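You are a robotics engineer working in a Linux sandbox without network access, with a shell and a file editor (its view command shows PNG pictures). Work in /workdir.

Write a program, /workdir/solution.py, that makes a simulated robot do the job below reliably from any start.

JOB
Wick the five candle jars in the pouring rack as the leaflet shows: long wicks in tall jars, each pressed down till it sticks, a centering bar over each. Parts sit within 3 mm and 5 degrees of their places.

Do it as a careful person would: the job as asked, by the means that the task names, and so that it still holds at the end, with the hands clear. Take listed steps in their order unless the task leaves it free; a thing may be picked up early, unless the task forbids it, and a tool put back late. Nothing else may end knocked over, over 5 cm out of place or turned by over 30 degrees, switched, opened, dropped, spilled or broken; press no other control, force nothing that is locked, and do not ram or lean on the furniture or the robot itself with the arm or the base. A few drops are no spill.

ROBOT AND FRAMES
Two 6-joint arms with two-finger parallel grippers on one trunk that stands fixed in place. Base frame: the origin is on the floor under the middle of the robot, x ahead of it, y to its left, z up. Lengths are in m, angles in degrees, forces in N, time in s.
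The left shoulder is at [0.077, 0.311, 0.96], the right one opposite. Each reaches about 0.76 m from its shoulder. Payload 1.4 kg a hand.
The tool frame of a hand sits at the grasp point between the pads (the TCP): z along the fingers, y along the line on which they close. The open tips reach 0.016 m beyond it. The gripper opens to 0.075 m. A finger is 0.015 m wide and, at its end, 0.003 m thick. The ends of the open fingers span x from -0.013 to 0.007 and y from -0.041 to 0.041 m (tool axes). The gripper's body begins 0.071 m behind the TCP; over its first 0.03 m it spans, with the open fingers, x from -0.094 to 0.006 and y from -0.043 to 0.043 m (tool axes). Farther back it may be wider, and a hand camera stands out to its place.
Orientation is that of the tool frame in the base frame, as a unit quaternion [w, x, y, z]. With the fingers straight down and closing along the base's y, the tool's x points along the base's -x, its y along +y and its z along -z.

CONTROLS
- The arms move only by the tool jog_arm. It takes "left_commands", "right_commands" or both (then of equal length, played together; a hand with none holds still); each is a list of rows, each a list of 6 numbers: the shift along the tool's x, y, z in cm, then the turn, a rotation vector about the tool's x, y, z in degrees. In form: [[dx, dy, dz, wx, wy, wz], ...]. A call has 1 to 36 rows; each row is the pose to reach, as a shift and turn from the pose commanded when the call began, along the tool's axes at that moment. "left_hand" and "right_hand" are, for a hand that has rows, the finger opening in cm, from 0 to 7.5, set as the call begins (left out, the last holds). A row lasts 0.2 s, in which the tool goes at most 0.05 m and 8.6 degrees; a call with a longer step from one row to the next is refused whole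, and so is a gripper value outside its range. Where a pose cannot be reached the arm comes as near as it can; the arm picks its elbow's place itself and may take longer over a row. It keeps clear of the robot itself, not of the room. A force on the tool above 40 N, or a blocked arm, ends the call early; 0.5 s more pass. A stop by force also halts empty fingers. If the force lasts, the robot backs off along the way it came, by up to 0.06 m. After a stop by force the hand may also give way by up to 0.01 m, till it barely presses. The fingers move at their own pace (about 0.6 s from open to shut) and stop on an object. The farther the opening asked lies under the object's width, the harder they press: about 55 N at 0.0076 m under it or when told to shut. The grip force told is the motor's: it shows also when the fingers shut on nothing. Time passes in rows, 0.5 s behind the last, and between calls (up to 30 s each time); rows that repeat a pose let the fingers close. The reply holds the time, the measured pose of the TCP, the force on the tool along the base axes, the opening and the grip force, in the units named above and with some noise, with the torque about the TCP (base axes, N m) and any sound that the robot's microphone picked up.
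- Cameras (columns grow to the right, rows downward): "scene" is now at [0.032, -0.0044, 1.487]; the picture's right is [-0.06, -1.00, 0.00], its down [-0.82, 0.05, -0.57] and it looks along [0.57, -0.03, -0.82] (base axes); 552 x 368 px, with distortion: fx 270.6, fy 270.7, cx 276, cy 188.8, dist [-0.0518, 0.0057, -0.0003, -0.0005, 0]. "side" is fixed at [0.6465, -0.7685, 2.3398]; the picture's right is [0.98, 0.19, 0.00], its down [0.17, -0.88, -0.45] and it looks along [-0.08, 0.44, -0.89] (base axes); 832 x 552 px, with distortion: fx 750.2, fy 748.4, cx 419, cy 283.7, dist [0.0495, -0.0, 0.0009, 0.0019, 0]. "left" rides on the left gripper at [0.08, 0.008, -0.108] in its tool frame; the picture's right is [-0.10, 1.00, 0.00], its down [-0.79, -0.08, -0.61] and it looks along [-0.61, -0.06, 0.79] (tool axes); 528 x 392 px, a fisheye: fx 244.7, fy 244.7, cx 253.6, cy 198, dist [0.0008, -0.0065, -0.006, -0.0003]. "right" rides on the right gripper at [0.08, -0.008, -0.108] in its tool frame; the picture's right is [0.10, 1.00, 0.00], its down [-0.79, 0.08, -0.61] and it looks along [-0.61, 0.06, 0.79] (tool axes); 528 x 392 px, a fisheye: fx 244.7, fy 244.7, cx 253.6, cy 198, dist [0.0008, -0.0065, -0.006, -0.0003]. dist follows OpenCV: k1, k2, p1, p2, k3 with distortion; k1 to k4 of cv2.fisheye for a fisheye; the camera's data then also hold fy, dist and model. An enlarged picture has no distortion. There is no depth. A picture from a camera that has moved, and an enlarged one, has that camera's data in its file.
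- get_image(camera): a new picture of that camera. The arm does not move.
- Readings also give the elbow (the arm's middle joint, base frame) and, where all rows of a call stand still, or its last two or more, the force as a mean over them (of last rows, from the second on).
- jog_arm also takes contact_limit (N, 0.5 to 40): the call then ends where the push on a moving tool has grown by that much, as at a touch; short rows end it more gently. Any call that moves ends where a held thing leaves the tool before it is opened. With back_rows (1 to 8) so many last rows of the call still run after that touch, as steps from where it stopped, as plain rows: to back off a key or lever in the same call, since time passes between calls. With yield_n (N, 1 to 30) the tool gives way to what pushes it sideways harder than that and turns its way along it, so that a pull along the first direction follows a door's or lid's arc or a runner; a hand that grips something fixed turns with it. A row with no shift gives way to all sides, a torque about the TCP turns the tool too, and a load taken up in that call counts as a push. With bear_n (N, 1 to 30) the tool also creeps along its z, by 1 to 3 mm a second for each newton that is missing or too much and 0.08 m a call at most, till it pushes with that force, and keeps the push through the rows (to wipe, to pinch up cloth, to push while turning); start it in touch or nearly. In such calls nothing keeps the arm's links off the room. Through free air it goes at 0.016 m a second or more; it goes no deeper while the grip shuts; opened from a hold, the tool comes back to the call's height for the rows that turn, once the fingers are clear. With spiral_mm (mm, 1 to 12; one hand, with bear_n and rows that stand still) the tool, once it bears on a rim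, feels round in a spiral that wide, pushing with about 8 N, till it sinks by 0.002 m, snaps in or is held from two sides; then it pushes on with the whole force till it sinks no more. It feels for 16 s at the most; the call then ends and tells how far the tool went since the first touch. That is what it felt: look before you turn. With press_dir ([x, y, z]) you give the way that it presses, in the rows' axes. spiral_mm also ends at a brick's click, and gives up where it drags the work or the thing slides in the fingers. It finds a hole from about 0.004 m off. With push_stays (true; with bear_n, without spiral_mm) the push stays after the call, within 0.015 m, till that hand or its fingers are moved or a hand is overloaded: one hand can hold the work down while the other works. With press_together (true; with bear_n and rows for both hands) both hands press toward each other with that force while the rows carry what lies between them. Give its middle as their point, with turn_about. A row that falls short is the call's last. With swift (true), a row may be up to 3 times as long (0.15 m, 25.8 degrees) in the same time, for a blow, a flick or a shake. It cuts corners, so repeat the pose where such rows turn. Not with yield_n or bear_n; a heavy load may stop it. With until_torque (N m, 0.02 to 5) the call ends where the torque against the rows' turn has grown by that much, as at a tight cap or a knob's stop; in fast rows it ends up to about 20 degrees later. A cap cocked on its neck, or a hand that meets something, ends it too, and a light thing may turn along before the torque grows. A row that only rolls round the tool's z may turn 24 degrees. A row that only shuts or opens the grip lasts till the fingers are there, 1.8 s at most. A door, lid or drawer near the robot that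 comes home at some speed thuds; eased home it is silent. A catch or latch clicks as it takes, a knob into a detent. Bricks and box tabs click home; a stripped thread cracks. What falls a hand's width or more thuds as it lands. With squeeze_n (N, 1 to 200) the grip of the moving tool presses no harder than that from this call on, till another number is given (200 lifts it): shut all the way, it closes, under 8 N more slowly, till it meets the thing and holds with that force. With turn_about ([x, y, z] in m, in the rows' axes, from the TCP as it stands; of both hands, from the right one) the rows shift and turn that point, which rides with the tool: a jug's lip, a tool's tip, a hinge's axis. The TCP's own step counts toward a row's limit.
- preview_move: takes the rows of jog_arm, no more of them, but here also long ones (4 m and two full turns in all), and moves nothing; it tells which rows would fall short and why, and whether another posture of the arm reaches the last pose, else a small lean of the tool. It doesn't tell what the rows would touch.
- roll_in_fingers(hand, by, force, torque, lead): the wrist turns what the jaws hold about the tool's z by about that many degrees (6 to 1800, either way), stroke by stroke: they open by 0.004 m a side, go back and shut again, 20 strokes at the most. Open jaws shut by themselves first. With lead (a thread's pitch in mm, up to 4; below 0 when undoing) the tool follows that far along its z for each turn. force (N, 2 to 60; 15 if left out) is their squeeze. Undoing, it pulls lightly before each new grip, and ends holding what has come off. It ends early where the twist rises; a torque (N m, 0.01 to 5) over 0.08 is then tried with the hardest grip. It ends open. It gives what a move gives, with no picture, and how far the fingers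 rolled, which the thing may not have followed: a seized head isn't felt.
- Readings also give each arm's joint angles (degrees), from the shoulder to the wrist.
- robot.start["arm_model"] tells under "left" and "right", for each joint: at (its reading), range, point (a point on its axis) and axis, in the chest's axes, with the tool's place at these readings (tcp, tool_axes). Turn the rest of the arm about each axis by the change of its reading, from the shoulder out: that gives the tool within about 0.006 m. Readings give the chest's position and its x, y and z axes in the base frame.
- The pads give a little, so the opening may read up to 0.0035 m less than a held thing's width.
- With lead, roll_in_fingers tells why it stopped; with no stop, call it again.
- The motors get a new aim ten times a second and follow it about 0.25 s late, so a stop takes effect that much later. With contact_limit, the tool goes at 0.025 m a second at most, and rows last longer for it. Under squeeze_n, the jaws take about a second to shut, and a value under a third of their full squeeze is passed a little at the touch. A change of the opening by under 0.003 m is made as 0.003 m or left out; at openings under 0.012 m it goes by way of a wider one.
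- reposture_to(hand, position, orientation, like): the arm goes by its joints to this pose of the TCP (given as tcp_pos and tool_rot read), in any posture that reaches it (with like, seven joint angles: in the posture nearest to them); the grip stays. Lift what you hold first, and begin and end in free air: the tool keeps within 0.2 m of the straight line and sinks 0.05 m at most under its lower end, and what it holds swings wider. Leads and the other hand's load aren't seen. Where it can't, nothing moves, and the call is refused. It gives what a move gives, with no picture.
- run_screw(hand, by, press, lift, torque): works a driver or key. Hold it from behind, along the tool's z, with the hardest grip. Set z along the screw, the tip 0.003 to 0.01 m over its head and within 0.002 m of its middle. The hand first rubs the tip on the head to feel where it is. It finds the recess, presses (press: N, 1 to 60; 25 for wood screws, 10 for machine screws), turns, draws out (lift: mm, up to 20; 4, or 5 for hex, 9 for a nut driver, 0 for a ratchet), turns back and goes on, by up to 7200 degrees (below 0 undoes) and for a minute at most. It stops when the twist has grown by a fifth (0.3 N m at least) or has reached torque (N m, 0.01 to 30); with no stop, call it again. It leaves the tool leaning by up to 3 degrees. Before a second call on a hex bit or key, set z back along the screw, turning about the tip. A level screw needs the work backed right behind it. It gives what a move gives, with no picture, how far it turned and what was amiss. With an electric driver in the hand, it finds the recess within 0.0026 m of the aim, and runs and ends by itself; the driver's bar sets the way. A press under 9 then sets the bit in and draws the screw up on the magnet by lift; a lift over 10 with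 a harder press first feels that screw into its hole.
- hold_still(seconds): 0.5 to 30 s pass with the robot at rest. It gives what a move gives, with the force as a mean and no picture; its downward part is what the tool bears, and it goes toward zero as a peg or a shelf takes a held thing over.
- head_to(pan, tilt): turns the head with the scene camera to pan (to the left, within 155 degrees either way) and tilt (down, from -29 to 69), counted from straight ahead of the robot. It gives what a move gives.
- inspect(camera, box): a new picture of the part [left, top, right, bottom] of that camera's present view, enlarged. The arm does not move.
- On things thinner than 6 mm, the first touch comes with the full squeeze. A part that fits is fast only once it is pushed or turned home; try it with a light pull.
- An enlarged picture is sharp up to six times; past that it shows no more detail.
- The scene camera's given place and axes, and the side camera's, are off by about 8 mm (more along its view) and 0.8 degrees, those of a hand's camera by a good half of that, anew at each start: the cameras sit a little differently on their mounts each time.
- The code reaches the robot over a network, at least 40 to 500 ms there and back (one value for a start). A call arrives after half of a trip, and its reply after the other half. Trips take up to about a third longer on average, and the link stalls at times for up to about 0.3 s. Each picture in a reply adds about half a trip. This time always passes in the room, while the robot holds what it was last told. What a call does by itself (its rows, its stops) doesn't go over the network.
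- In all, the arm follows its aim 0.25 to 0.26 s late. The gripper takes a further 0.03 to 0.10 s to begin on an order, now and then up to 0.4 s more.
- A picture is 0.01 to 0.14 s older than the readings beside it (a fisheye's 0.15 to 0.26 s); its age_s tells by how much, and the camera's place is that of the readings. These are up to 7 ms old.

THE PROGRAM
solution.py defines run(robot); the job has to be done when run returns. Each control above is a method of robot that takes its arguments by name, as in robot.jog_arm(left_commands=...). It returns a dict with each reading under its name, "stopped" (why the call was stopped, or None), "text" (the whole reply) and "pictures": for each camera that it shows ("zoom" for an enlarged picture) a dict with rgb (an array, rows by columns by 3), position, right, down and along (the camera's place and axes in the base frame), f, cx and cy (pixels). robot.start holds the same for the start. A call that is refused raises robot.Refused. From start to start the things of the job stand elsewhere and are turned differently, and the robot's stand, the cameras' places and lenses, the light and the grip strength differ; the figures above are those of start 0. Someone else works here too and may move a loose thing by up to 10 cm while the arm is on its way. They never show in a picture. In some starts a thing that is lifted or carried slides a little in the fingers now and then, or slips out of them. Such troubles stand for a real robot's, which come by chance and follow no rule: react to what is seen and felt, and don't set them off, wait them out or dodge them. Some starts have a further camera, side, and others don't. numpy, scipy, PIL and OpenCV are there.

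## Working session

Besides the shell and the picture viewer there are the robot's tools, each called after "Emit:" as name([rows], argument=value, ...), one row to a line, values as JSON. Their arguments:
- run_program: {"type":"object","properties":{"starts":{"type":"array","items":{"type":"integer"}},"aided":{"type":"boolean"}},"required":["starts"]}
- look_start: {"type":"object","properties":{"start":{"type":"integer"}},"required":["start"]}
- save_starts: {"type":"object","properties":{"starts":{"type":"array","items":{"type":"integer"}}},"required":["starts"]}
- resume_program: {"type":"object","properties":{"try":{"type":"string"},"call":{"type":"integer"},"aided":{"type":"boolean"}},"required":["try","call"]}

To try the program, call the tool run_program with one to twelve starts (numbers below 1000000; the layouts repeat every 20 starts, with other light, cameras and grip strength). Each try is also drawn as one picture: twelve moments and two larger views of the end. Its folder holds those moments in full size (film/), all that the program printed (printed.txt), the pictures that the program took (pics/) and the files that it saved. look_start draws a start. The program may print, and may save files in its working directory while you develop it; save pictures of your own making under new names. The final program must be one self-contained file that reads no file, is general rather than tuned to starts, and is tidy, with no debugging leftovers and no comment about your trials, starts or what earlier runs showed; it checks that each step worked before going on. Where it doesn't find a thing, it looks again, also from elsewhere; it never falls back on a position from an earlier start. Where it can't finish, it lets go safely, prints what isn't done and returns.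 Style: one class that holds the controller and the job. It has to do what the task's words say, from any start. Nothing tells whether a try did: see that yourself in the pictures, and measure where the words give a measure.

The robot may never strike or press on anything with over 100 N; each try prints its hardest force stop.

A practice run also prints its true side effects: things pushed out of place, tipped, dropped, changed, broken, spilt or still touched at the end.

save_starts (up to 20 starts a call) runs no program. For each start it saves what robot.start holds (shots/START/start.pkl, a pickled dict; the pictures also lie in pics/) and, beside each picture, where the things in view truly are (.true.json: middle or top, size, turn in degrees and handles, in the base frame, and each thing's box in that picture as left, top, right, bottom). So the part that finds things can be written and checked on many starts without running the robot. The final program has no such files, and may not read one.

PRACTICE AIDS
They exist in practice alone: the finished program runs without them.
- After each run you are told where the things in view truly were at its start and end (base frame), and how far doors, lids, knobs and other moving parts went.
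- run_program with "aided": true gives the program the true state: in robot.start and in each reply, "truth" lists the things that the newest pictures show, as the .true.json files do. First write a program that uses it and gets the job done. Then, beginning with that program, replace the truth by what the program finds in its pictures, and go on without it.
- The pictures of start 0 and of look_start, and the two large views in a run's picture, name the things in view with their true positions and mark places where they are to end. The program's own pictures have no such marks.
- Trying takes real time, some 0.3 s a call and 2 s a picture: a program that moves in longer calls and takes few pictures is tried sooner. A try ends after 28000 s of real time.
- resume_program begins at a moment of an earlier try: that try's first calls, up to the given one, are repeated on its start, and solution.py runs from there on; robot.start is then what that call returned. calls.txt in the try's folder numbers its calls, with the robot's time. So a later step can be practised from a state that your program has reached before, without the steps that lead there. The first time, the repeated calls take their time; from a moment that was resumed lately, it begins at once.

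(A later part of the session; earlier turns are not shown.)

```bash
cd /workdir && cat src/b_vision.py src/c_filter.py
```

```text
# ---------------------------------------------------------------- pictures

def camera_pose(picture):
    axes = np.c_[picture["right"], picture["down"], picture["along"]]
    return frame(picture["position"], Rotation.from_matrix(axes).as_matrix())


def project(picture, camera, points):
    """The pixels at which a camera at this pose sees the points."""
    x, y, z = np.moveaxis((points - camera[:3, 3]) @ camera[:3, :3], -1, 0)
    if picture.get("model") == "fisheye":
        off_axis = np.maximum(np.hypot(x, y), 1e-9)
        angle = np.arctan2(off_axis, z)
        bent = np.minimum(angle, 1.3) ** 2
        scale = angle * np.polyval([*picture["dist"][::-1], 1], bent) / off_axis
    else:
        scale = 1 / np.maximum(z, 1e-3)
    return np.stack([picture["cx"] + picture["f"] * x * scale,
                     picture["cy"] + picture["f"] * y * scale], axis=-1)


def picture_size(picture):
    return np.array(picture["rgb"].shape[1::-1])


def in_picture(picture, pixels):
    return ((pixels > 3) & (pixels < picture_size(picture) - 4)).all(-1)


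def sample(image, pixels):
    pixels = pixels.astype(np.float32)
    return cv2.remap(image, pixels[..., 0], pixels[..., 1], cv2.INTER_LINEAR,
                     borderMode=cv2.BORDER_REPLICATE)


def edge_field(image, floor):
    """Edge strength (0 to 1) times the cosine and sine of twice the edge normal's angle."""
    across = cv2.Sobel(image, cv2.CV_32F, 1, 0, scale=1 / 8)
    down = cv2.Sobel(image, cv2.CV_32F, 0, 1, scale=1 / 8)
    xx, yy, xy = (across ** 2).sum(2), (down ** 2).sum(2), (across * down).sum(2)
    return np.dstack([xx - yy, 2 * xy]) / (xx + yy + floor ** 2)[..., None]


def edge_maps(view, shrink):
    """How well an edge of each of 12 directions fits at each pixel of the shrunk picture."""
    if shrink not in view.maps:
        small, free = (cv2.resize(image, None, fx=1 / shrink, fy=1 / shrink, interpolation=cv2.INTER_AREA)
                       for image in (view.image, view.free))
        field = edge_field(small, 0.03) * free[..., None]
        field[[0, -1]] = field[:, [0, -1]] = 0
        strength = np.linalg.norm(field, axis=2)
        angles = np.arange(12) * np.pi / 6
        view.maps[shrink] = np.array([
            np.maximum(2 * (field @ np.float32([np.cos(a), np.sin(a)])) - strength, -0.3 * strength)
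            for a in angles])
    return view.maps[shrink]


def outline_scores(view, pixels, normals, shrink):
    """How well outlines lie on edges; `pixels` is indexed by point, outline and coordinate."""
    maps = edge_maps(view, shrink)
    spots = (pixels.astype(np.float32) + 0.5) / shrink - 0.5
    direction = np.round(np.arctan2(normals[:, 1], normals[:, 0]) * 12 / np.pi).astype(int) % 12
    spots[..., 1] = spots[..., 1].clip(0, maps.shape[1] - 1) + direction[:, None] * maps.shape[1]
    return cv2.remap(maps.reshape(-1, maps.shape[2]), spots, None, cv2.INTER_NEAREST).mean(0)


def square_grid(reach, pitch):
    steps = np.arange(-np.ceil(reach / pitch), np.ceil(reach / pitch) + 1) * pitch
    return np.stack(np.meshgrid(steps, steps), axis=2).reshape(-1, 2).astype(np.float32)


def best_shift(view, seen, reach, shrink):
    """The shift in the picture, up to `reach` pixels, that lays an outline best on edges."""
    every, shifts = 1 + len(seen.pixels) // 90, square_grid(min(reach, 85 * shrink), shrink)
    scores = outline_scores(view, seen.pixels[::every, None] + shifts, seen.normals[::every], shrink)
    return scores.max(), shifts[scores.argmax()]


def merit(view, fit):
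    """How much speaks for a fit: its share of edges that are found and not claimed by another part."""
    free = sample(view.free, project(view.picture, fit.camera, fit.points)[None])[0]
    return (fit.support * free).mean() * min(1, fit.share + 0.4) - 0.002 * fit.strain


def edge_peaks(view, pixels, normals, reach):
    """Edges along each normal: half-pixel offsets, strengths (0 to 1) and exact offsets."""
    offsets = np.arange(-2 * reach - 3, 2 * reach + 4) / 2
    line = pixels[:, None] + offsets[:, None] * normals[:, None]
    along = normals[:, None, ::-1] * [1, -1]
    profile = sum(sample(view.image, line + k * along) for k in (-3, -1.5, 0, 1.5, 3)) / 5
    slope = np.linalg.norm(profile[:, 3:] - profile[:, :-3], axis=2) / 1.5
    before, here, after = slope[:, :-2], slope[:, 1:-1], slope[:, 2:]
    offsets = offsets[1:-4] + 0.75
    strength = np.where((here >= before) & (here > after), here ** 2 / (here ** 2 + view.grain ** 2), 0)
    exact = offsets + 0.25 * (before - after) / np.minimum(before - 2 * here + after, -1e-9)
    return offsets, strength, np.where(strength > 0, exact, offsets)


def settle(peaks, slopes, noise, prior, pull, starts, widths):
    """Pull trial twists onto the nearest edges, ever more sharply; return the best.

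    `slopes` tells how each edge point moves along its normal with a twist. Also returns
    each point's edge offset and its support (0 to 1) at the best twist.
    """
    offsets, strength, exact = peaks
    points, twists = np.arange(len(slopes)), starts
    products = (slopes[:, :, None] * slopes[:, None, :]).reshape(-1, 36)

    def lookup(table):
        index = np.round((twists @ slopes.T - offsets[0]) * 2).astype(int)
        return table[points, np.clip(index, 0, len(offsets) - 1)]

    for width in widths:
        mass, moment = (gaussian_filter1d(table, 2 * width, axis=1, mode="constant") * 5 * width
                        for table in (strength, strength * exact))
        target, support = moment / np.maximum(mass, 1e-9), np.minimum(mass, 1)
        for _ in range(3):
            weight = lookup(support) / (noise ** 2 + 2 * max(width - widths[-1], 0) ** 2)
            normal = (weight @ products).reshape(-1, 6, 6) + prior
            right = (weight * lookup(target)) @ slopes + prior @ pull
            twists = np.linalg.solve(normal, right[..., None])[..., 0]
    strain = (((twists - pull) @ prior) * (twists - pull)).sum(1)
    best = np.argmax(lookup(support).mean(1) - 0.004 * strain)
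    return twists[best], lookup(target)[best], lookup(support)[best]


class Trouble(Exception):
    """A step did not go as planned."""


class CandleWicker:
    """The controller and the job."""

    def __init__(self, robot):
        self.robot = robot
        self.reply = robot.start
        self.random = np.random.default_rng(0)
        self.parts = []
        self.rack = None
        self.board = None
        self.stations = [{} for _ in LEAFLET_ORDER]
        self.models = {kind: [new_part(kind, size) for size in ((None,) if kind == "bar" else JAR_HEIGHT)]
                       for kind in KINDS}
        self.looked_at = []             # spots of the bench, and the directions they were seen along
        self.arms = {}
        self.unrest = 0                 # seconds to wait till a picture shows the arms at rest
        size = len(ARM_SPREAD)
        self.state = np.zeros(2 * size)
        self.covariance = np.diag(np.tile(ARM_SPREAD, 2) ** 2)
        for number, hand in enumerate(HANDS):
            arm = self.arms[hand] = arm_geometry(robot.start, hand)
            arm.states = np.arange(size) + number * size
            arm.reading = arm.command = self.reading(hand)
            arm.opening = robot.start[f"{hand}_width"]
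            arm.holding = None
            arm.trim = np.zeros(6)
            arm.lens = robot.start["pictures"][hand]
            arm.mount = inverse(arm.reading) @ camera_pose(arm.lens)
            self.state[arm.states[SAG]] = USUAL_SAG

    # ------------------------------------------------------------ the filter

    def reading(self, hand):
        w, x, y, z = self.reply[f"{hand}_tool_rot"]
        return frame(self.reply[f"{hand}_tcp_pos"], Rotation.from_quat([x, y, z, w]).as_matrix())

    def true_tool(self, hand, reading):
        """Where the tool truly is at a reading, and how that depends on the state."""
        arm = self.arms[hand]
        own = self.state[arm.states]
        joints = backward(arm, reading[None])[0][0]
        nominal, points, axes = forward(arm, joints)
        load = (np.cross(carry(nominal, [0, 0, -0.1]) - points, -UP) * axes).sum(1)[1:5]
        tool, points, axes = forward(arm, joints + own[OFFSET] + np.r_[0, own[SAG] * load, 0])
        tool = tool @ inverse(nominal) @ reading @ frame(own[TIP])
        foot = frame(arm.points[0])
        tool = nudged(nudged(foot, own[BASE]) @ inverse(foot) @ tool, own[PLAY])
        by_joint = np.vstack([np.cross(axes, tool[:3, 3] - own[BASE][:3] - points).T, axes.T])
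        slopes = np.zeros((6, len(self.state)))
        slopes[:, arm.states] = np.hstack([
            by_joint, by_joint[:, 1:5] * load, lever(tool[:3, 3] - arm.points[0]),
            twice(tool[:3, :3])[:, :3], np.zeros((6, 6)), np.eye(6)])
        return tool, slopes

    def chained(self, parent, pose, states):
        """A frame given in its parent's frame: its world pose and dependence on the state."""
        origin, parent_slopes = self.locate(parent)
        world = origin @ pose
        slopes = lever(world[:3, 3] - origin[:3, 3]) @ parent_slopes
        slopes[:, states] += twice(origin[:3, :3])
        return world, slopes

    def locate(self, item):
        """World pose, and its dependence on the state, of a part, a hand or the world (None)."""
        if item is None:
            return np.eye(4), np.zeros((6, len(self.state)))
        if isinstance(item, str):
            return self.true_tool(item, self.arms[item].reading)
        return self.chained(item.parent, nudged(item.pose, self.state[item.states]), item.states)

    def where(self, item):
        return self.locate(item)[0]

    def camera(self, hand):
        arm = self.arms[hand]
        states = arm.states[MOUNT]
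        return self.chained(hand, nudged(arm.mount, self.state[states]), states)

    def relative(self, hand, item):
        """The camera's pose, an item's pose, and how the item moves as that camera sees it."""
        (camera, camera_slopes), (pose, slopes) = self.camera(hand), self.locate(item)
        return camera, pose, slopes - lever(pose[:3, 3] - camera[:3, 3]) @ camera_slopes

    def add_part(self, part, pose, spread):
        """Enter a part at a world pose, or start its estimate afresh there."""
        if part.states is None:
            part.states = np.arange(6) + len(self.state)
            self.state = np.r_[self.state, np.zeros(6)]
            self.covariance = np.pad(self.covariance, (0, 6))
        if not any(part is known for known in self.parts):
            self.parts.append(part)
        part.pose, part.parent = pose, None
        self.state[part.states] = 0
        self.covariance[part.states] = self.covariance[:, part.states] = 0
        self.loosen(part, spread)

    def drop_part(self, part):
        self.parts = [known for known in self.parts if known is not part]

    def loosen(self, part, spread, axes=np.eye(3)):
        """Allow for a part having moved by `spread` along and about the given world axes."""
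        mapping = twice(self.where(part.parent)[:3, :3].T @ axes) * np.array(spread)
        self.covariance[np.ix_(part.states, part.states)] += mapping @ mapping.T

    def attach(self, part, parent):
        """From now on the part moves with `parent`."""
        (pose, slopes), (origin, parent_slopes) = self.locate(part), self.locate(parent)
        mapping = np.eye(len(self.state))
        mapping[part.states] = twice(origin[:3, :3].T) @ (
            slopes - lever(pose[:3, 3] - origin[:3, 3]) @ parent_slopes)
        self.covariance = mapping @ self.covariance @ mapping.T
        part.pose, part.parent = inverse(origin) @ pose, parent
        self.state[part.states] = 0

    def correct(self, measure):
        """An iterated Kalman step; `measure` gives errors of unit spread and their slopes."""
        before = self.state.copy()
        for _ in range(3):
            error, slopes = measure()
            error = error + slopes @ (self.state - before)
            shared = self.covariance @ slopes.T
            gain = shared @ np.linalg.inv(slopes @ shared + np.eye(len(error)))
            self.state = before + gain @ error
        self.covariance -= gain @ shared.T
        self.covariance = (self.covariance + self.covariance.T) / 2
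        for part in self.parts:
            twist, axis = self.state[part.states], part.pose[:3, 2]
            twist[3:] -= part.round * axis * (axis @ twist[3:])
            part.pose = nudged(part.pose, twist)
            self.state[part.states] = 0

    def constrain(self, part, support, pose, spread):
        """The part lies at `pose` in the frame of `support`, within `spread` per axis."""
        def measure():
            (actual, slopes), (origin, origin_slopes) = self.locate(part), self.locate(support)
            weights = twice(origin[:3, :3].T) / np.array(spread)[:, None]
            slopes = slopes - lever(actual[:3, 3] - origin[:3, 3]) @ origin_slopes
            return weights @ twist_between(actual, origin @ pose), weights @ slopes
        self.correct(measure)

    def note_motion(self, hand, reading):
        """The part of an arm's error that no model explains is forgotten as the arm moves on."""
        arm = self.arms[hand]
        change = twist_between(arm.reading, reading)
        travel = np.linalg.norm(change[:3]) + 0.2 * np.linalg.norm(change[3:])
        arm.reading = reading
        if travel > 0.3 * MM:
            kept, states = np.exp(-0.02 - travel / 0.2), arm.states[PLAY]
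            self.state[states] *= kept
            self.covariance[states] *= kept
            self.covariance[:, states] *= kept
            self.covariance[states, states] += (1 - kept ** 2) * PLAY_SPREAD ** 2

    # ------------------------------------------------------------ seeing

    def new_view(self, hand, picture):
        self.note_motion(hand, camera_pose(picture) @ inverse(self.arms[hand].mount))
        image = cv2.GaussianBlur(np.log(picture["rgb"].astype(np.float32) + 20), (0, 0), 0.8)
        steps = np.linalg.norm(np.diff(image[::3], axis=1), axis=2)
        grain = max(0.008, 2.5 * float(np.percentile(steps, 40)))
        return SimpleNamespace(hand=hand, picture=picture, image=image, grain=grain, maps={},
                               free=np.ones(image.shape[:2], np.float32))

    def look(self, hand, points):
        """A picture from a hand, enlarged to show the given world points."""
        time.sleep(self.unrest)
        self.unrest = 0
        lens = self.arms[hand].lens
        pixels = project(lens, self.camera(hand)[0], points)
        low = np.array([lens["cx"], lens["cy"]]) - LENS_FIELD
        high = np.minimum(low + 2 * LENS_FIELD, picture_size(lens) - 1)
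        pixels = np.clip(pixels, low, high)
        half = np.maximum(np.ptp(pixels, axis=0) / 2 + 8, 40)
        middle = np.clip((pixels.min(0) + pixels.max(0)) / 2, low + 40, high - 40)
        box = np.r_[np.maximum(middle - half, low), np.minimum(middle + half, high)]
        reply = self.robot.inspect(camera=hand, box=[int(side) for side in box])
        return self.new_view(hand, reply["pictures"]["zoom"])

    def screens(self, but=None):
        """A test for which world points are hidden from an eye by the hands or known parts."""
        hands = [(inverse(self.where(hand)), hand_solids(self.arms[hand].opening, camera=False))
                 for hand in HANDS]
        others = [(part, self.where(part)) for part in self.parts if part is not but and not part.lost]

        def hidden(eye, points):
            result = np.zeros(len(points), bool)
            for into, solids in hands:
                local_eye, local = carry(into, eye), carry(into, points)
                for (_, planes), shift in solids:
                    result |= hidden_by_solid(local_eye - shift, local - shift, planes, 0.8 * MM)
            rays = unit(points - eye)
            for part, pose in others:
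                offset = carry(pose, UP * part.height / 2) - eye
                if part.kind in ("rack", "board") or np.linalg.norm(np.cross(rays, offset), axis=1).min() < 0.05:
                    into = inverse(pose)
                    result |= hidden_by_part(part, carry(into, eye), carry(into, points), own=False)
            return result
        return hidden

    def seen_edges(self, view, camera, part, pose, hidden):
        """The part's visible edge points: their places, pixels, normals and edge numbers, and
        their share of all that face the camera."""
        eye = carry(inverse(pose), camera[:3, 3])
        points, facing = outline(part.edges, eye)
        if part.kind != "fingers":
            facing &= ~hidden_by_part(part, eye, points, own=True)
        points, tangents = carry(pose, points[facing]), part.edges[facing, 3:6] @ pose[:3, :3].T
        pixels = project(view.picture, camera, points)
        along = project(view.picture, camera, points + 1e-4 * tangents) - pixels
        shown = in_picture(view.picture, pixels)
        if hidden is not None and shown.any():
            shown[shown] = ~hidden(camera[:3, 3], points[shown])
        return SimpleNamespace(points=points[shown], pixels=pixels[shown], share=shown.mean(),
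                               normals=unit(along[shown, ::-1] * [1, -1]),
                               numbers=part.edges[facing, -1][shown].astype(int))

    def pixel_slopes(self, view, camera, pose, points):
        """How the points' pixels move with a twist of the part."""
        pixels = project(view.picture, camera, points)
        by_shift = np.stack([project(view.picture, camera, points + 1e-5 * axis) - pixels
                             for axis in np.eye(3)], axis=2) / 1e-5
        return np.concatenate([by_shift, np.cross((points - pose[:3, 3])[:, None], by_shift)], axis=2)

    def refine(self, view, camera, part, pose, expected, spread, reach, hidden):
        """Fit a part's edges from a pose that is within `reach` pixels of the truth."""
        prior = np.linalg.inv(spread)
        for trials, reach in ((40, reach), (12, min(reach, 4)), (1, 2)):
            seen = self.seen_edges(view, camera, part, pose, hidden)
            count = len(seen.points)
            if count < 15:
                return None
            slopes = np.einsum("ni,nij->nj", seen.normals, self.pixel_slopes(view, camera, pose, seen.points))
            scale = np.linalg.norm(slopes[:, :3], axis=1)
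            noise = np.hypot(0.25, 0.08 * MM * scale) * np.sqrt(max(count / 25, 1))
            width = float(np.clip(0.2 * MM * np.median(scale), 0.7, 1.6))
            scatter = np.linalg.inv(prior + 15 * slopes.T @ slopes / count / reach ** 2)
            starts = self.random.normal(size=(trials, 6)) @ np.linalg.cholesky(scatter).T
            starts[0] = 0
            widths = [w for w in (reach / 3, reach / 5) if w > width] + [width]
            twist, target, support = settle(edge_peaks(view, seen.pixels, seen.normals, int(reach) + 3),
                                            slopes, noise, prior, twist_between(pose, expected), starts, widths)
            pose = nudged(pose, twist)
        # Besides the noise of its points, each edge as a whole may lie a little off the model.
        weights = np.sqrt(support) / noise
        bias = np.eye(seen.numbers.max() + 1)[seen.numbers] * (weights * np.hypot(0.2, 0.15 * MM * scale))[:, None]
        sizes = (bias ** 2).sum(0)
        rows = np.c_[slopes, target - slopes @ twist] * weights[:, None]
        rows -= bias @ (((1 - (1 + sizes) ** -0.5) / np.maximum(sizes, 1e-12))[:, None] * (bias.T @ rows))
        left, values, right = np.linalg.svd(rows[:, :6], full_matrices=False)
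        strain = twist_between(expected, pose)
        return SimpleNamespace(pose=pose, camera=camera, quality=support.mean(), share=seen.share,
                               strain=strain @ prior @ strain, weights=values[:, None] * right,
                               error=left.T @ rows[:, 6], points=seen.points, support=support, part=part,
                               expected=expected, spread=spread)

    def match(self, view, camera, part, guess, spread, hidden):
        """The best fit of a part near a guessed pose, or None if it is out of sight."""
        points = self.seen_edges(view, camera, part, guess, None).points
        if len(points) < 15:
            return None
        moves = self.pixel_slopes(view, camera, guess, points[::4])
        mean = moves.mean(0)
        shift_spread = mean @ spread @ mean.T
        by_shift = spread @ mean.T @ np.linalg.inv(shift_spread)
        rest = spread - by_shift @ mean @ spread
        reach = 3 * np.sqrt(np.linalg.eigvalsh(shift_spread)[-1])
        warp = 2.5 * np.sqrt(np.einsum("nij,jk,nik->n", moves, rest, moves).mean())
        if max(reach, warp) < 8:
            return self.refine(view, camera, part, guess, guess, spread, max(reach, warp, 4), hidden)
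        size = np.ptp(project(view.picture, camera, points), axis=0).max()
        shrink, trials = int(np.clip(max(reach / 25, size / 130), 1, 6)), []
        for number in range(int(np.clip((warp / shrink) ** 2, 1, 80))):
            twist = self.random.multivariate_normal(np.zeros(6), rest, check_valid="ignore")
            pose = nudged(guess, twist) if number else guess
            seen = self.seen_edges(view, camera, part, pose, hidden)
            if len(seen.pixels) >= 15:
                score, shift = best_shift(view, seen, reach, shrink)
                trials.append((score, nudged(pose, by_shift @ shift)))
        fits = [self.refine(view, camera, part, pose, guess, spread,
                            np.clip(warp, 2 + shrink, 4 + 2.5 * shrink), hidden)
                for _, pose in sorted(trials, key=lambda trial: -trial[0])[:4]]
        return max(filter(None, fits), key=lambda fit: fit.quality - 0.004 * fit.strain, default=None)

    def misfit(self, hand, item, fit):
        """How a fit differs from the filter's estimate: errors of unit spread and their slopes."""
        camera, pose, slopes = self.relative(hand, item)
        weights = fit.weights @ twice(fit.camera[:3, :3] @ camera[:3, :3].T)
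        seen = camera @ inverse(fit.camera) @ fit.pose
        return weights @ twist_between(pose, seen) + fit.error, weights @ slopes

    def surprise(self, hand, item, fit):
        error, slopes = self.misfit(hand, item, fit)
        return error @ np.linalg.solve(slopes @ self.covariance @ slopes.T + np.eye(6), error)

    def absorb(self, hand, item, fit):
        """Feed a fit of a part, or of the hand's own fingers, to the filter."""
        self.correct(lambda: self.misfit(hand, item, fit))

    def fit_known(self, view, item, model=None, slack=(0.15 * MM, 0.15 * DEG)):
        """Fit a part (or another model in the item's place) where the filter expects it."""
        camera, pose, slopes = self.relative(view.hand, item)
        spread = 2 * slopes @ self.covariance @ slopes.T + np.diag(np.repeat(slack, 3) ** 2)
        hidden = None if item in HANDS else self.screens(but=item)
        return self.match(view, camera, model or item, pose, spread, hidden)
```

```bash
cd /workdir && cat src/d_track.py src/e_move.py
```

```text
    def calibrate_camera(self, hand):
        """Find how the camera sits on its hand, from the fingers at two openings."""
        for opening in (0.04, 0.075):
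            self.set_opening(hand, opening)
            fingers = SimpleNamespace(kind="fingers",
                                      edges=numbered(finger_edges(self.arms[hand].opening)))
            view = self.look(hand, carry(self.where(hand), fingers.edges[fingers.edges[:, 2] > -0.025, :3]))
            fit = self.fit_known(view, hand, fingers)
            if fit is None or fit.quality < FAIR_FIT:
                return False
            self.absorb(hand, hand, fit)
        return True

    def track(self, view, part, wide=False):
        """Update a part from a view; with `wide`, allow for it having slid or tipped.

        Returns True if it was found, False if it is missing, None if it is out of sight.
        """
        fit, moved = self.fit_known(view, part), part.play
        if fit is None or fit.share < {"rack": 0.06, "wick": 0.15}.get(part.kind, 0.25):
            return None
        for slack, play in [(NUDGE, part.play)] + [(SLIDE, SLIDE)] * wide:
            if fit.quality < (SURE_FIT if slack is NUDGE else 0.65) or fit.strain > 15:
                wider = self.fit_known(view, part, slack=slack)
                if wider and wider.quality > fit.quality + 0.08 and wider.share > 0.7 * fit.share:
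                    fit, moved = wider, play
        if fit.quality < FAIR_FIT:
            return False
        self.loosen(part, np.repeat([0.03 * MM, 0.02 * DEG], 3))
        states = self.arms[view.hand].states[PLAY]
        for share in (0.1, 0.25, 0.5, 1, 2):
            if self.surprise(view.hand, part, fit) > 25:
                self.loosen(part, share * np.repeat(moved, 3))
                self.covariance[states, states] += (2 * share * PLAY_SPREAD) ** 2 * (part.parent != view.hand)
        self.absorb(view.hand, part, fit)
        return True

    def outline_of(self, part):
        return carry(self.where(part), part.skin)

    def observe(self, hand, parts, points=None, wide=False):
        """Look closely at some parts; tell for each what `track` found."""
        if points is None:
            points = np.vstack([self.outline_of(part) for part in parts])
        view = self.look(hand, points)
        return [self.track(view, part, wide) for part in parts]

    def rest_on_bench(self, part):
        """If a part stands level at about the height of the board or table, it stands on it."""
        pose = self.where(part)
        gap = self.edge_gap(pose[:3, 3])
        top = BOARD if gap > 0 else TABLE
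        if tilt_of(pose) < (2 if abs(gap) < 0.03 else 4) * DEG and abs(pose[2, 3] - top) < 4 * MM:
            self.constrain(part, None, level_frame([*pose[:2, 3], top], yaw_of(pose)),
                           [1, 1, (0.3 if gap > 0 else 0.8) * MM, 0.15 * DEG, 0.15 * DEG, 10])

    # ------------------------------------------------------------ moving

    def jog(self, hand, commands, **options):
        """Send an arm through commanded poses. Returns why it stopped early, or None."""
        arm = self.arms[hand]
        for first in range(0, len(commands), 24):
            batch, into = commands[first:first + 24], inverse(arm.command)
            rows = [(twist_between(np.eye(4), into @ pose) / np.repeat([0.01, DEG], 3)).tolist()
                    for pose in batch]
            self.reply = self.robot.jog_arm(**{f"{hand}_commands": rows}, **options)
            for side in HANDS:
                self.note_motion(side, self.reading(side))
                self.arms[side].opening = self.reply[f"{side}_width"]
            arm.command, self.unrest = batch[-1], 0.35
            if self.reply["stopped"]:
                arm.command = arm.reading
                return self.reply["stopped"]
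        return None

    def set_opening(self, hand, opening, **options):
        opening = min(opening, 0.075)
        if opening == 0 or abs(opening - self.arms[hand].opening) > 1.5 * MM:
            self.jog(hand, [self.arms[hand].command], **{f"{hand}_hand": 100 * opening}, **options)

    def reading_for(self, hand, tool):
        """What the arm has to read for its tool to be truly at this pose."""
        reading = tool
        for _ in range(3):
            reading = reading @ inverse(self.true_tool(hand, reading)[0]) @ tool
        return reading

    def command_for(self, hand, tool, push=0.0):
        """The command that brings the soft arm to a tool pose, pressing down with `push` N."""
        arm, reading = self.arms[hand], self.reading_for(hand, tool)
        joints = backward(arm, reading[None])[0][0]
        nominal, points, axes = forward(arm, joints)
        force = UP * ((arm.holding.weight if arm.holding else 0) - push)
        torques = (np.cross(nominal[:3, 3] - points, force) * axes).sum(1)
        return forward(arm, joints + torques / STIFFNESS)[0] @ inverse(nominal) @ reading

    def follow(self, hand, commands):
        """Send an arm through commands that should neither stop it nor cost it its load."""
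        stopped = self.jog(hand, commands)
        self.check_grip(hand)
        if stopped:
            raise Trouble(f"the {hand} arm was stopped: {stopped}")

    def steer(self, hand, tool, push=0.0, pace=0.012, rest=0):
        """Move straight to a nearby tool pose. Returns the twist by which it was missed."""
        arm = self.arms[hand]
        command = nudged(self.command_for(hand, tool, push), arm.trim)
        self.follow(hand, between(arm.command, command, pace, 4 * DEG) + [command] * rest)
        return twist_between(self.where(hand), tool)

    def trim_by(self, hand, miss, gains):
        """Add a share of a miss to the correction for the joints' friction."""
        trim = self.arms[hand].trim + miss * gains
        self.arms[hand].trim = np.r_[capped(trim[:3], 0.012), capped(trim[3:], 2 * DEG)]

    def align(self, hand, tool, within, height=1.5 * MM, tries=6):
        """Steer to a tool pose until the hand is within the given distances of it."""
        for _ in range(tries):
            miss = self.steer(hand, tool)
            aside, off, askew = np.linalg.norm(miss[:2]), abs(miss[2]), np.linalg.norm(miss[3:])
            if aside < within and off < height and askew < 0.8 * DEG:
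                return True
            self.trim_by(hand, miss, np.repeat([0.8 if aside > 1.5 * MM else 0.5,
                                                0.7 * (off > 0.7 * height),
                                                0.6 * (askew > 0.5 * DEG)], [2, 1, 3]))
        return False

    def check_grip(self, hand):
        arm = self.arms[hand]
        if arm.holding is not None and arm.opening < arm.held_width - 1.2 * MM:
            raise Trouble(f"the {arm.holding.name} slipped out of the {hand} hand")

    def joints_for(self, hand, tools):
        """Joint angles for a stack of true tool poses, and how much room the limits leave."""
        arm = self.arms[hand]
        own = self.state[arm.states]
        joints, bend = backward(arm, shifted(tools, -own[BASE][:3]))
        read = joints - own[OFFSET]
        room = np.minimum(read - arm.limits[:, 0], arm.limits[:, 1] - read).min(1)
        return joints, np.minimum(room, (bend - 18 * DEG) / 2)

    def arm_balls(self, hand, tool):
        """Balls (x, y, z, radius) that cover an arm with its tool at this pose."""
        points = forward(self.arms[hand], self.joints_for(hand, tool[None])[0][0])[1]
        links = np.vstack([np.linspace(points[k], points[k + 1], 4) for k in (1, 2, 3)])
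        return np.vstack([np.c_[links, np.full(len(links), 0.055)],
                          np.c_[carry(tool, HAND_BALLS[:, :3]), HAND_BALLS[:, 3]]])

    def gap_to_other_arm(self, hand, tools, others=None):
        """How far the arm stays from the other one, as it stands or at the given tool poses."""
        other = OTHER[hand]
        theirs = np.vstack([self.arm_balls(other, tool) for tool in others or [self.where(other)]])
        own = np.array([self.arm_balls(hand, tool) for tool in tools])
        return (np.linalg.norm(own[:, :, None, :3] - theirs[:, :3], axis=3)
                - own[:, :, None, 3] - theirs[:, 3]).min(axis=(1, 2))

    def obstacles(self, but=()):
        """Surface points of all known things, save the given and the held ones."""
        return np.vstack([np.zeros((0, 3))] + [
            self.outline_of(part) for part in self.parts
            if part.parent not in HANDS and not any(part is other for other in but)])

    def room_gaps(self, points, farthest):
        """How far points stay above the board or table, and before what stands behind them."""
        floor, back = BOARD, farthest + 0.035
        if self.board is not None:
            pose = self.where(self.board)
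            over = (np.abs(carry(inverse(pose), points)[..., :2]) < np.array(BOARD_HALF) + 2 * MM).all(-1)
            floor, back = np.where(over, BOARD, TABLE), max(back, pose[0, 3] + BOARD_HALF[0] + 0.012)
        return points[..., 2] - floor, back + 0.2 * (points[..., 2] - BOARD) - points[..., 0]

    def path_gaps(self, hand, path, obstacles):
        """How far the hand, and what it holds, stay from everything at each pose of a path."""
        arm = self.arms[hand]
        points, gaps = hand_corners(arm.opening), hand_gaps(path, arm.opening, obstacles, 0.03)
        if arm.holding is not None:
            load = carry(arm.holding.pose, arm.holding.skin)
            points = np.vstack([points, load])
            gaps = np.minimum(gaps, cKDTree(obstacles).query(carry(path, load))[0].min(1) - 3 * MM)
        above, before = self.room_gaps(carry(path, points), path[[0, -1], 0, 3].max())
        return np.minimum(gaps, np.minimum(above, before + 0.015).min(1))

    def within_reach(self, hand, tools):
        """The poses, drawn in towards the shoulder where the arm doesn't get there."""
        tools = tools.copy()
        for _ in range(20):
            short = self.joints_for(hand, tools)[1] < 0
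            inward = unit((self.arms[hand].points[0] - tools[short, :3, 3]) * [1, 1, 0])
            tools[short, :3, 3] += 0.004 * inward
        return tools

    def plan_path(self, hand, goal):
        """The lowest free way to a tool pose: up, across and down."""
        arm, start, obstacles = self.arms[hand], self.where(hand), self.obstacles()
        joints = self.joints_for(hand, np.array([start, goal]))[0]
        count = int(max(np.abs(joints[1] - joints[0]).max() / (2 * DEG),
                        np.linalg.norm(goal[:3, 3] - start[:3, 3]) / 0.008)) + 2
        sweep = shifted(np.array([forward(arm, angles)[0] for angles in np.linspace(*joints, count)]),
                        self.state[arm.states[BASE]][:3])
        sweep[0], sweep[-1] = start, goal
        ends = np.minimum(self.path_gaps(hand, sweep[[0, -1]], obstacles) - 1.5 * MM, 0.016)
        best = (-np.inf, None)
        for height in np.arange(0, 0.22, 0.015) + min(start[2, 3], goal[2, 3]):
            across = sweep.copy()
            across[:, 2, 3] = np.maximum(np.linspace(start[2, 3], goal[2, 3], count), height)
            across[1:-1] = self.within_reach(hand, across[1:-1])
            for end, near in ((0, 1), (-1, -2)):
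                if across[end, 2, 3] > sweep[end, 2, 3] + MM:
                    across[end] = self.within_reach(hand, across[[end]])[0]
            legs = [between(start, across[0], 0.008, 2 * DEG), list(across),
                    between(across[-1], goal, 0.008, 2 * DEG)]
            path = np.array(sum(legs, []))
            away = np.linalg.norm((path[:, None, :3, 3] - sweep[[0, -1], :3, 3])[..., :2], axis=2)
            away += 0.2 * np.linalg.norm(path[:, None, :3, :3] - sweep[[0, -1], :3, :3], axis=(2, 3))
            wanted = np.minimum((ends + 0.4 * away).min(1), 0.016)
            spare = (self.path_gaps(hand, path, obstacles) - wanted).min()
            if spare > best[0] and self.joints_for(hand, across)[1].min() > -3 * DEG:
                best = (spare, legs)
            if best[0] >= 0:
                break
        if best[0] < -0.008:
            raise Trouble(f"there is no free way for the {hand} hand")
        return best[1]

    def travel(self, hand, goal):
        """Go to a tool pose by a free way; the other arm makes room if need be."""
        legs = self.plan_path(hand, goal)
        if self.gap_to_other_arm(hand, sum(legs, [])[::3] + [goal]).min() < 0.015:
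            self.park(OTHER[hand])
        self.run_legs(hand, legs)

    def run_legs(self, hand, legs):
        arm = self.arms[hand]
        pace = 0.03 if arm.holding else 0.042
        for leg in legs:
            change = twist_between(self.where(hand), leg[-1])
            if np.linalg.norm(change[:3]) > 5 * MM or np.linalg.norm(change[3:]) > 1.5 * DEG:
                commands = [arm.command]
                for tool in leg[2:-1:3] + leg[-1:]:
                    commands += between(commands[-1], self.command_for(hand, tool), pace, 7.5 * DEG)
                arm.trim = np.zeros(6)
                self.follow(hand, commands[1:] + commands[-1:])
                # The robot's own command is never told: draw its estimate towards the readings.
                drift = twist_between(arm.command, self.command_for(hand, self.where(hand)))
                lost = np.linalg.norm(drift[:3]) > 0.012 or np.linalg.norm(drift[3:]) > 2.5 * DEG
                arm.command = nudged(arm.command, drift * (0.9 if lost else 0.2))

    def park(self, hand):
        """Draw a hand back to its own side, well above everything."""
        side = 1 if hand == "left" else -1
        goal = tool_frame([0.29, side * 0.44, BOARD + 0.22], side * 20 * DEG, 0)
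        if np.linalg.norm(self.where(hand)[:3, 3] - goal[:3, 3]) > 0.02:
            self.run_legs(hand, self.plan_path(hand, goal))

    def vantages(self, hand, target, distances, leans, height=0.0):
        """Free tool poses from which the camera sees a point clear of the fingers."""
        arm = self.arms[hand]
        sight = np.array([-np.sin(14 * DEG), 0, np.cos(14 * DEG)])
        tools = np.array([tool_frame(target, heading, lean * DEG) @ frame(-arm.mount[:3, 3] - distance * sight)
                          for heading in np.arange(24) * 15 * DEG for lean in leans for distance in distances])
        tools = tools[(self.joints_for(hand, tools)[1] > 6 * DEG) & (tools[:, 2, 3] > BOARD + height)]
        above, before = self.room_gaps(carry(tools, hand_corners(0.075)), target[0])
        free = np.minimum(np.minimum(above, before + 0.015).min(1),
                          hand_gaps(tools, 0.075, self.obstacles(), 0.03))
        return tools[free > 0.022]
```

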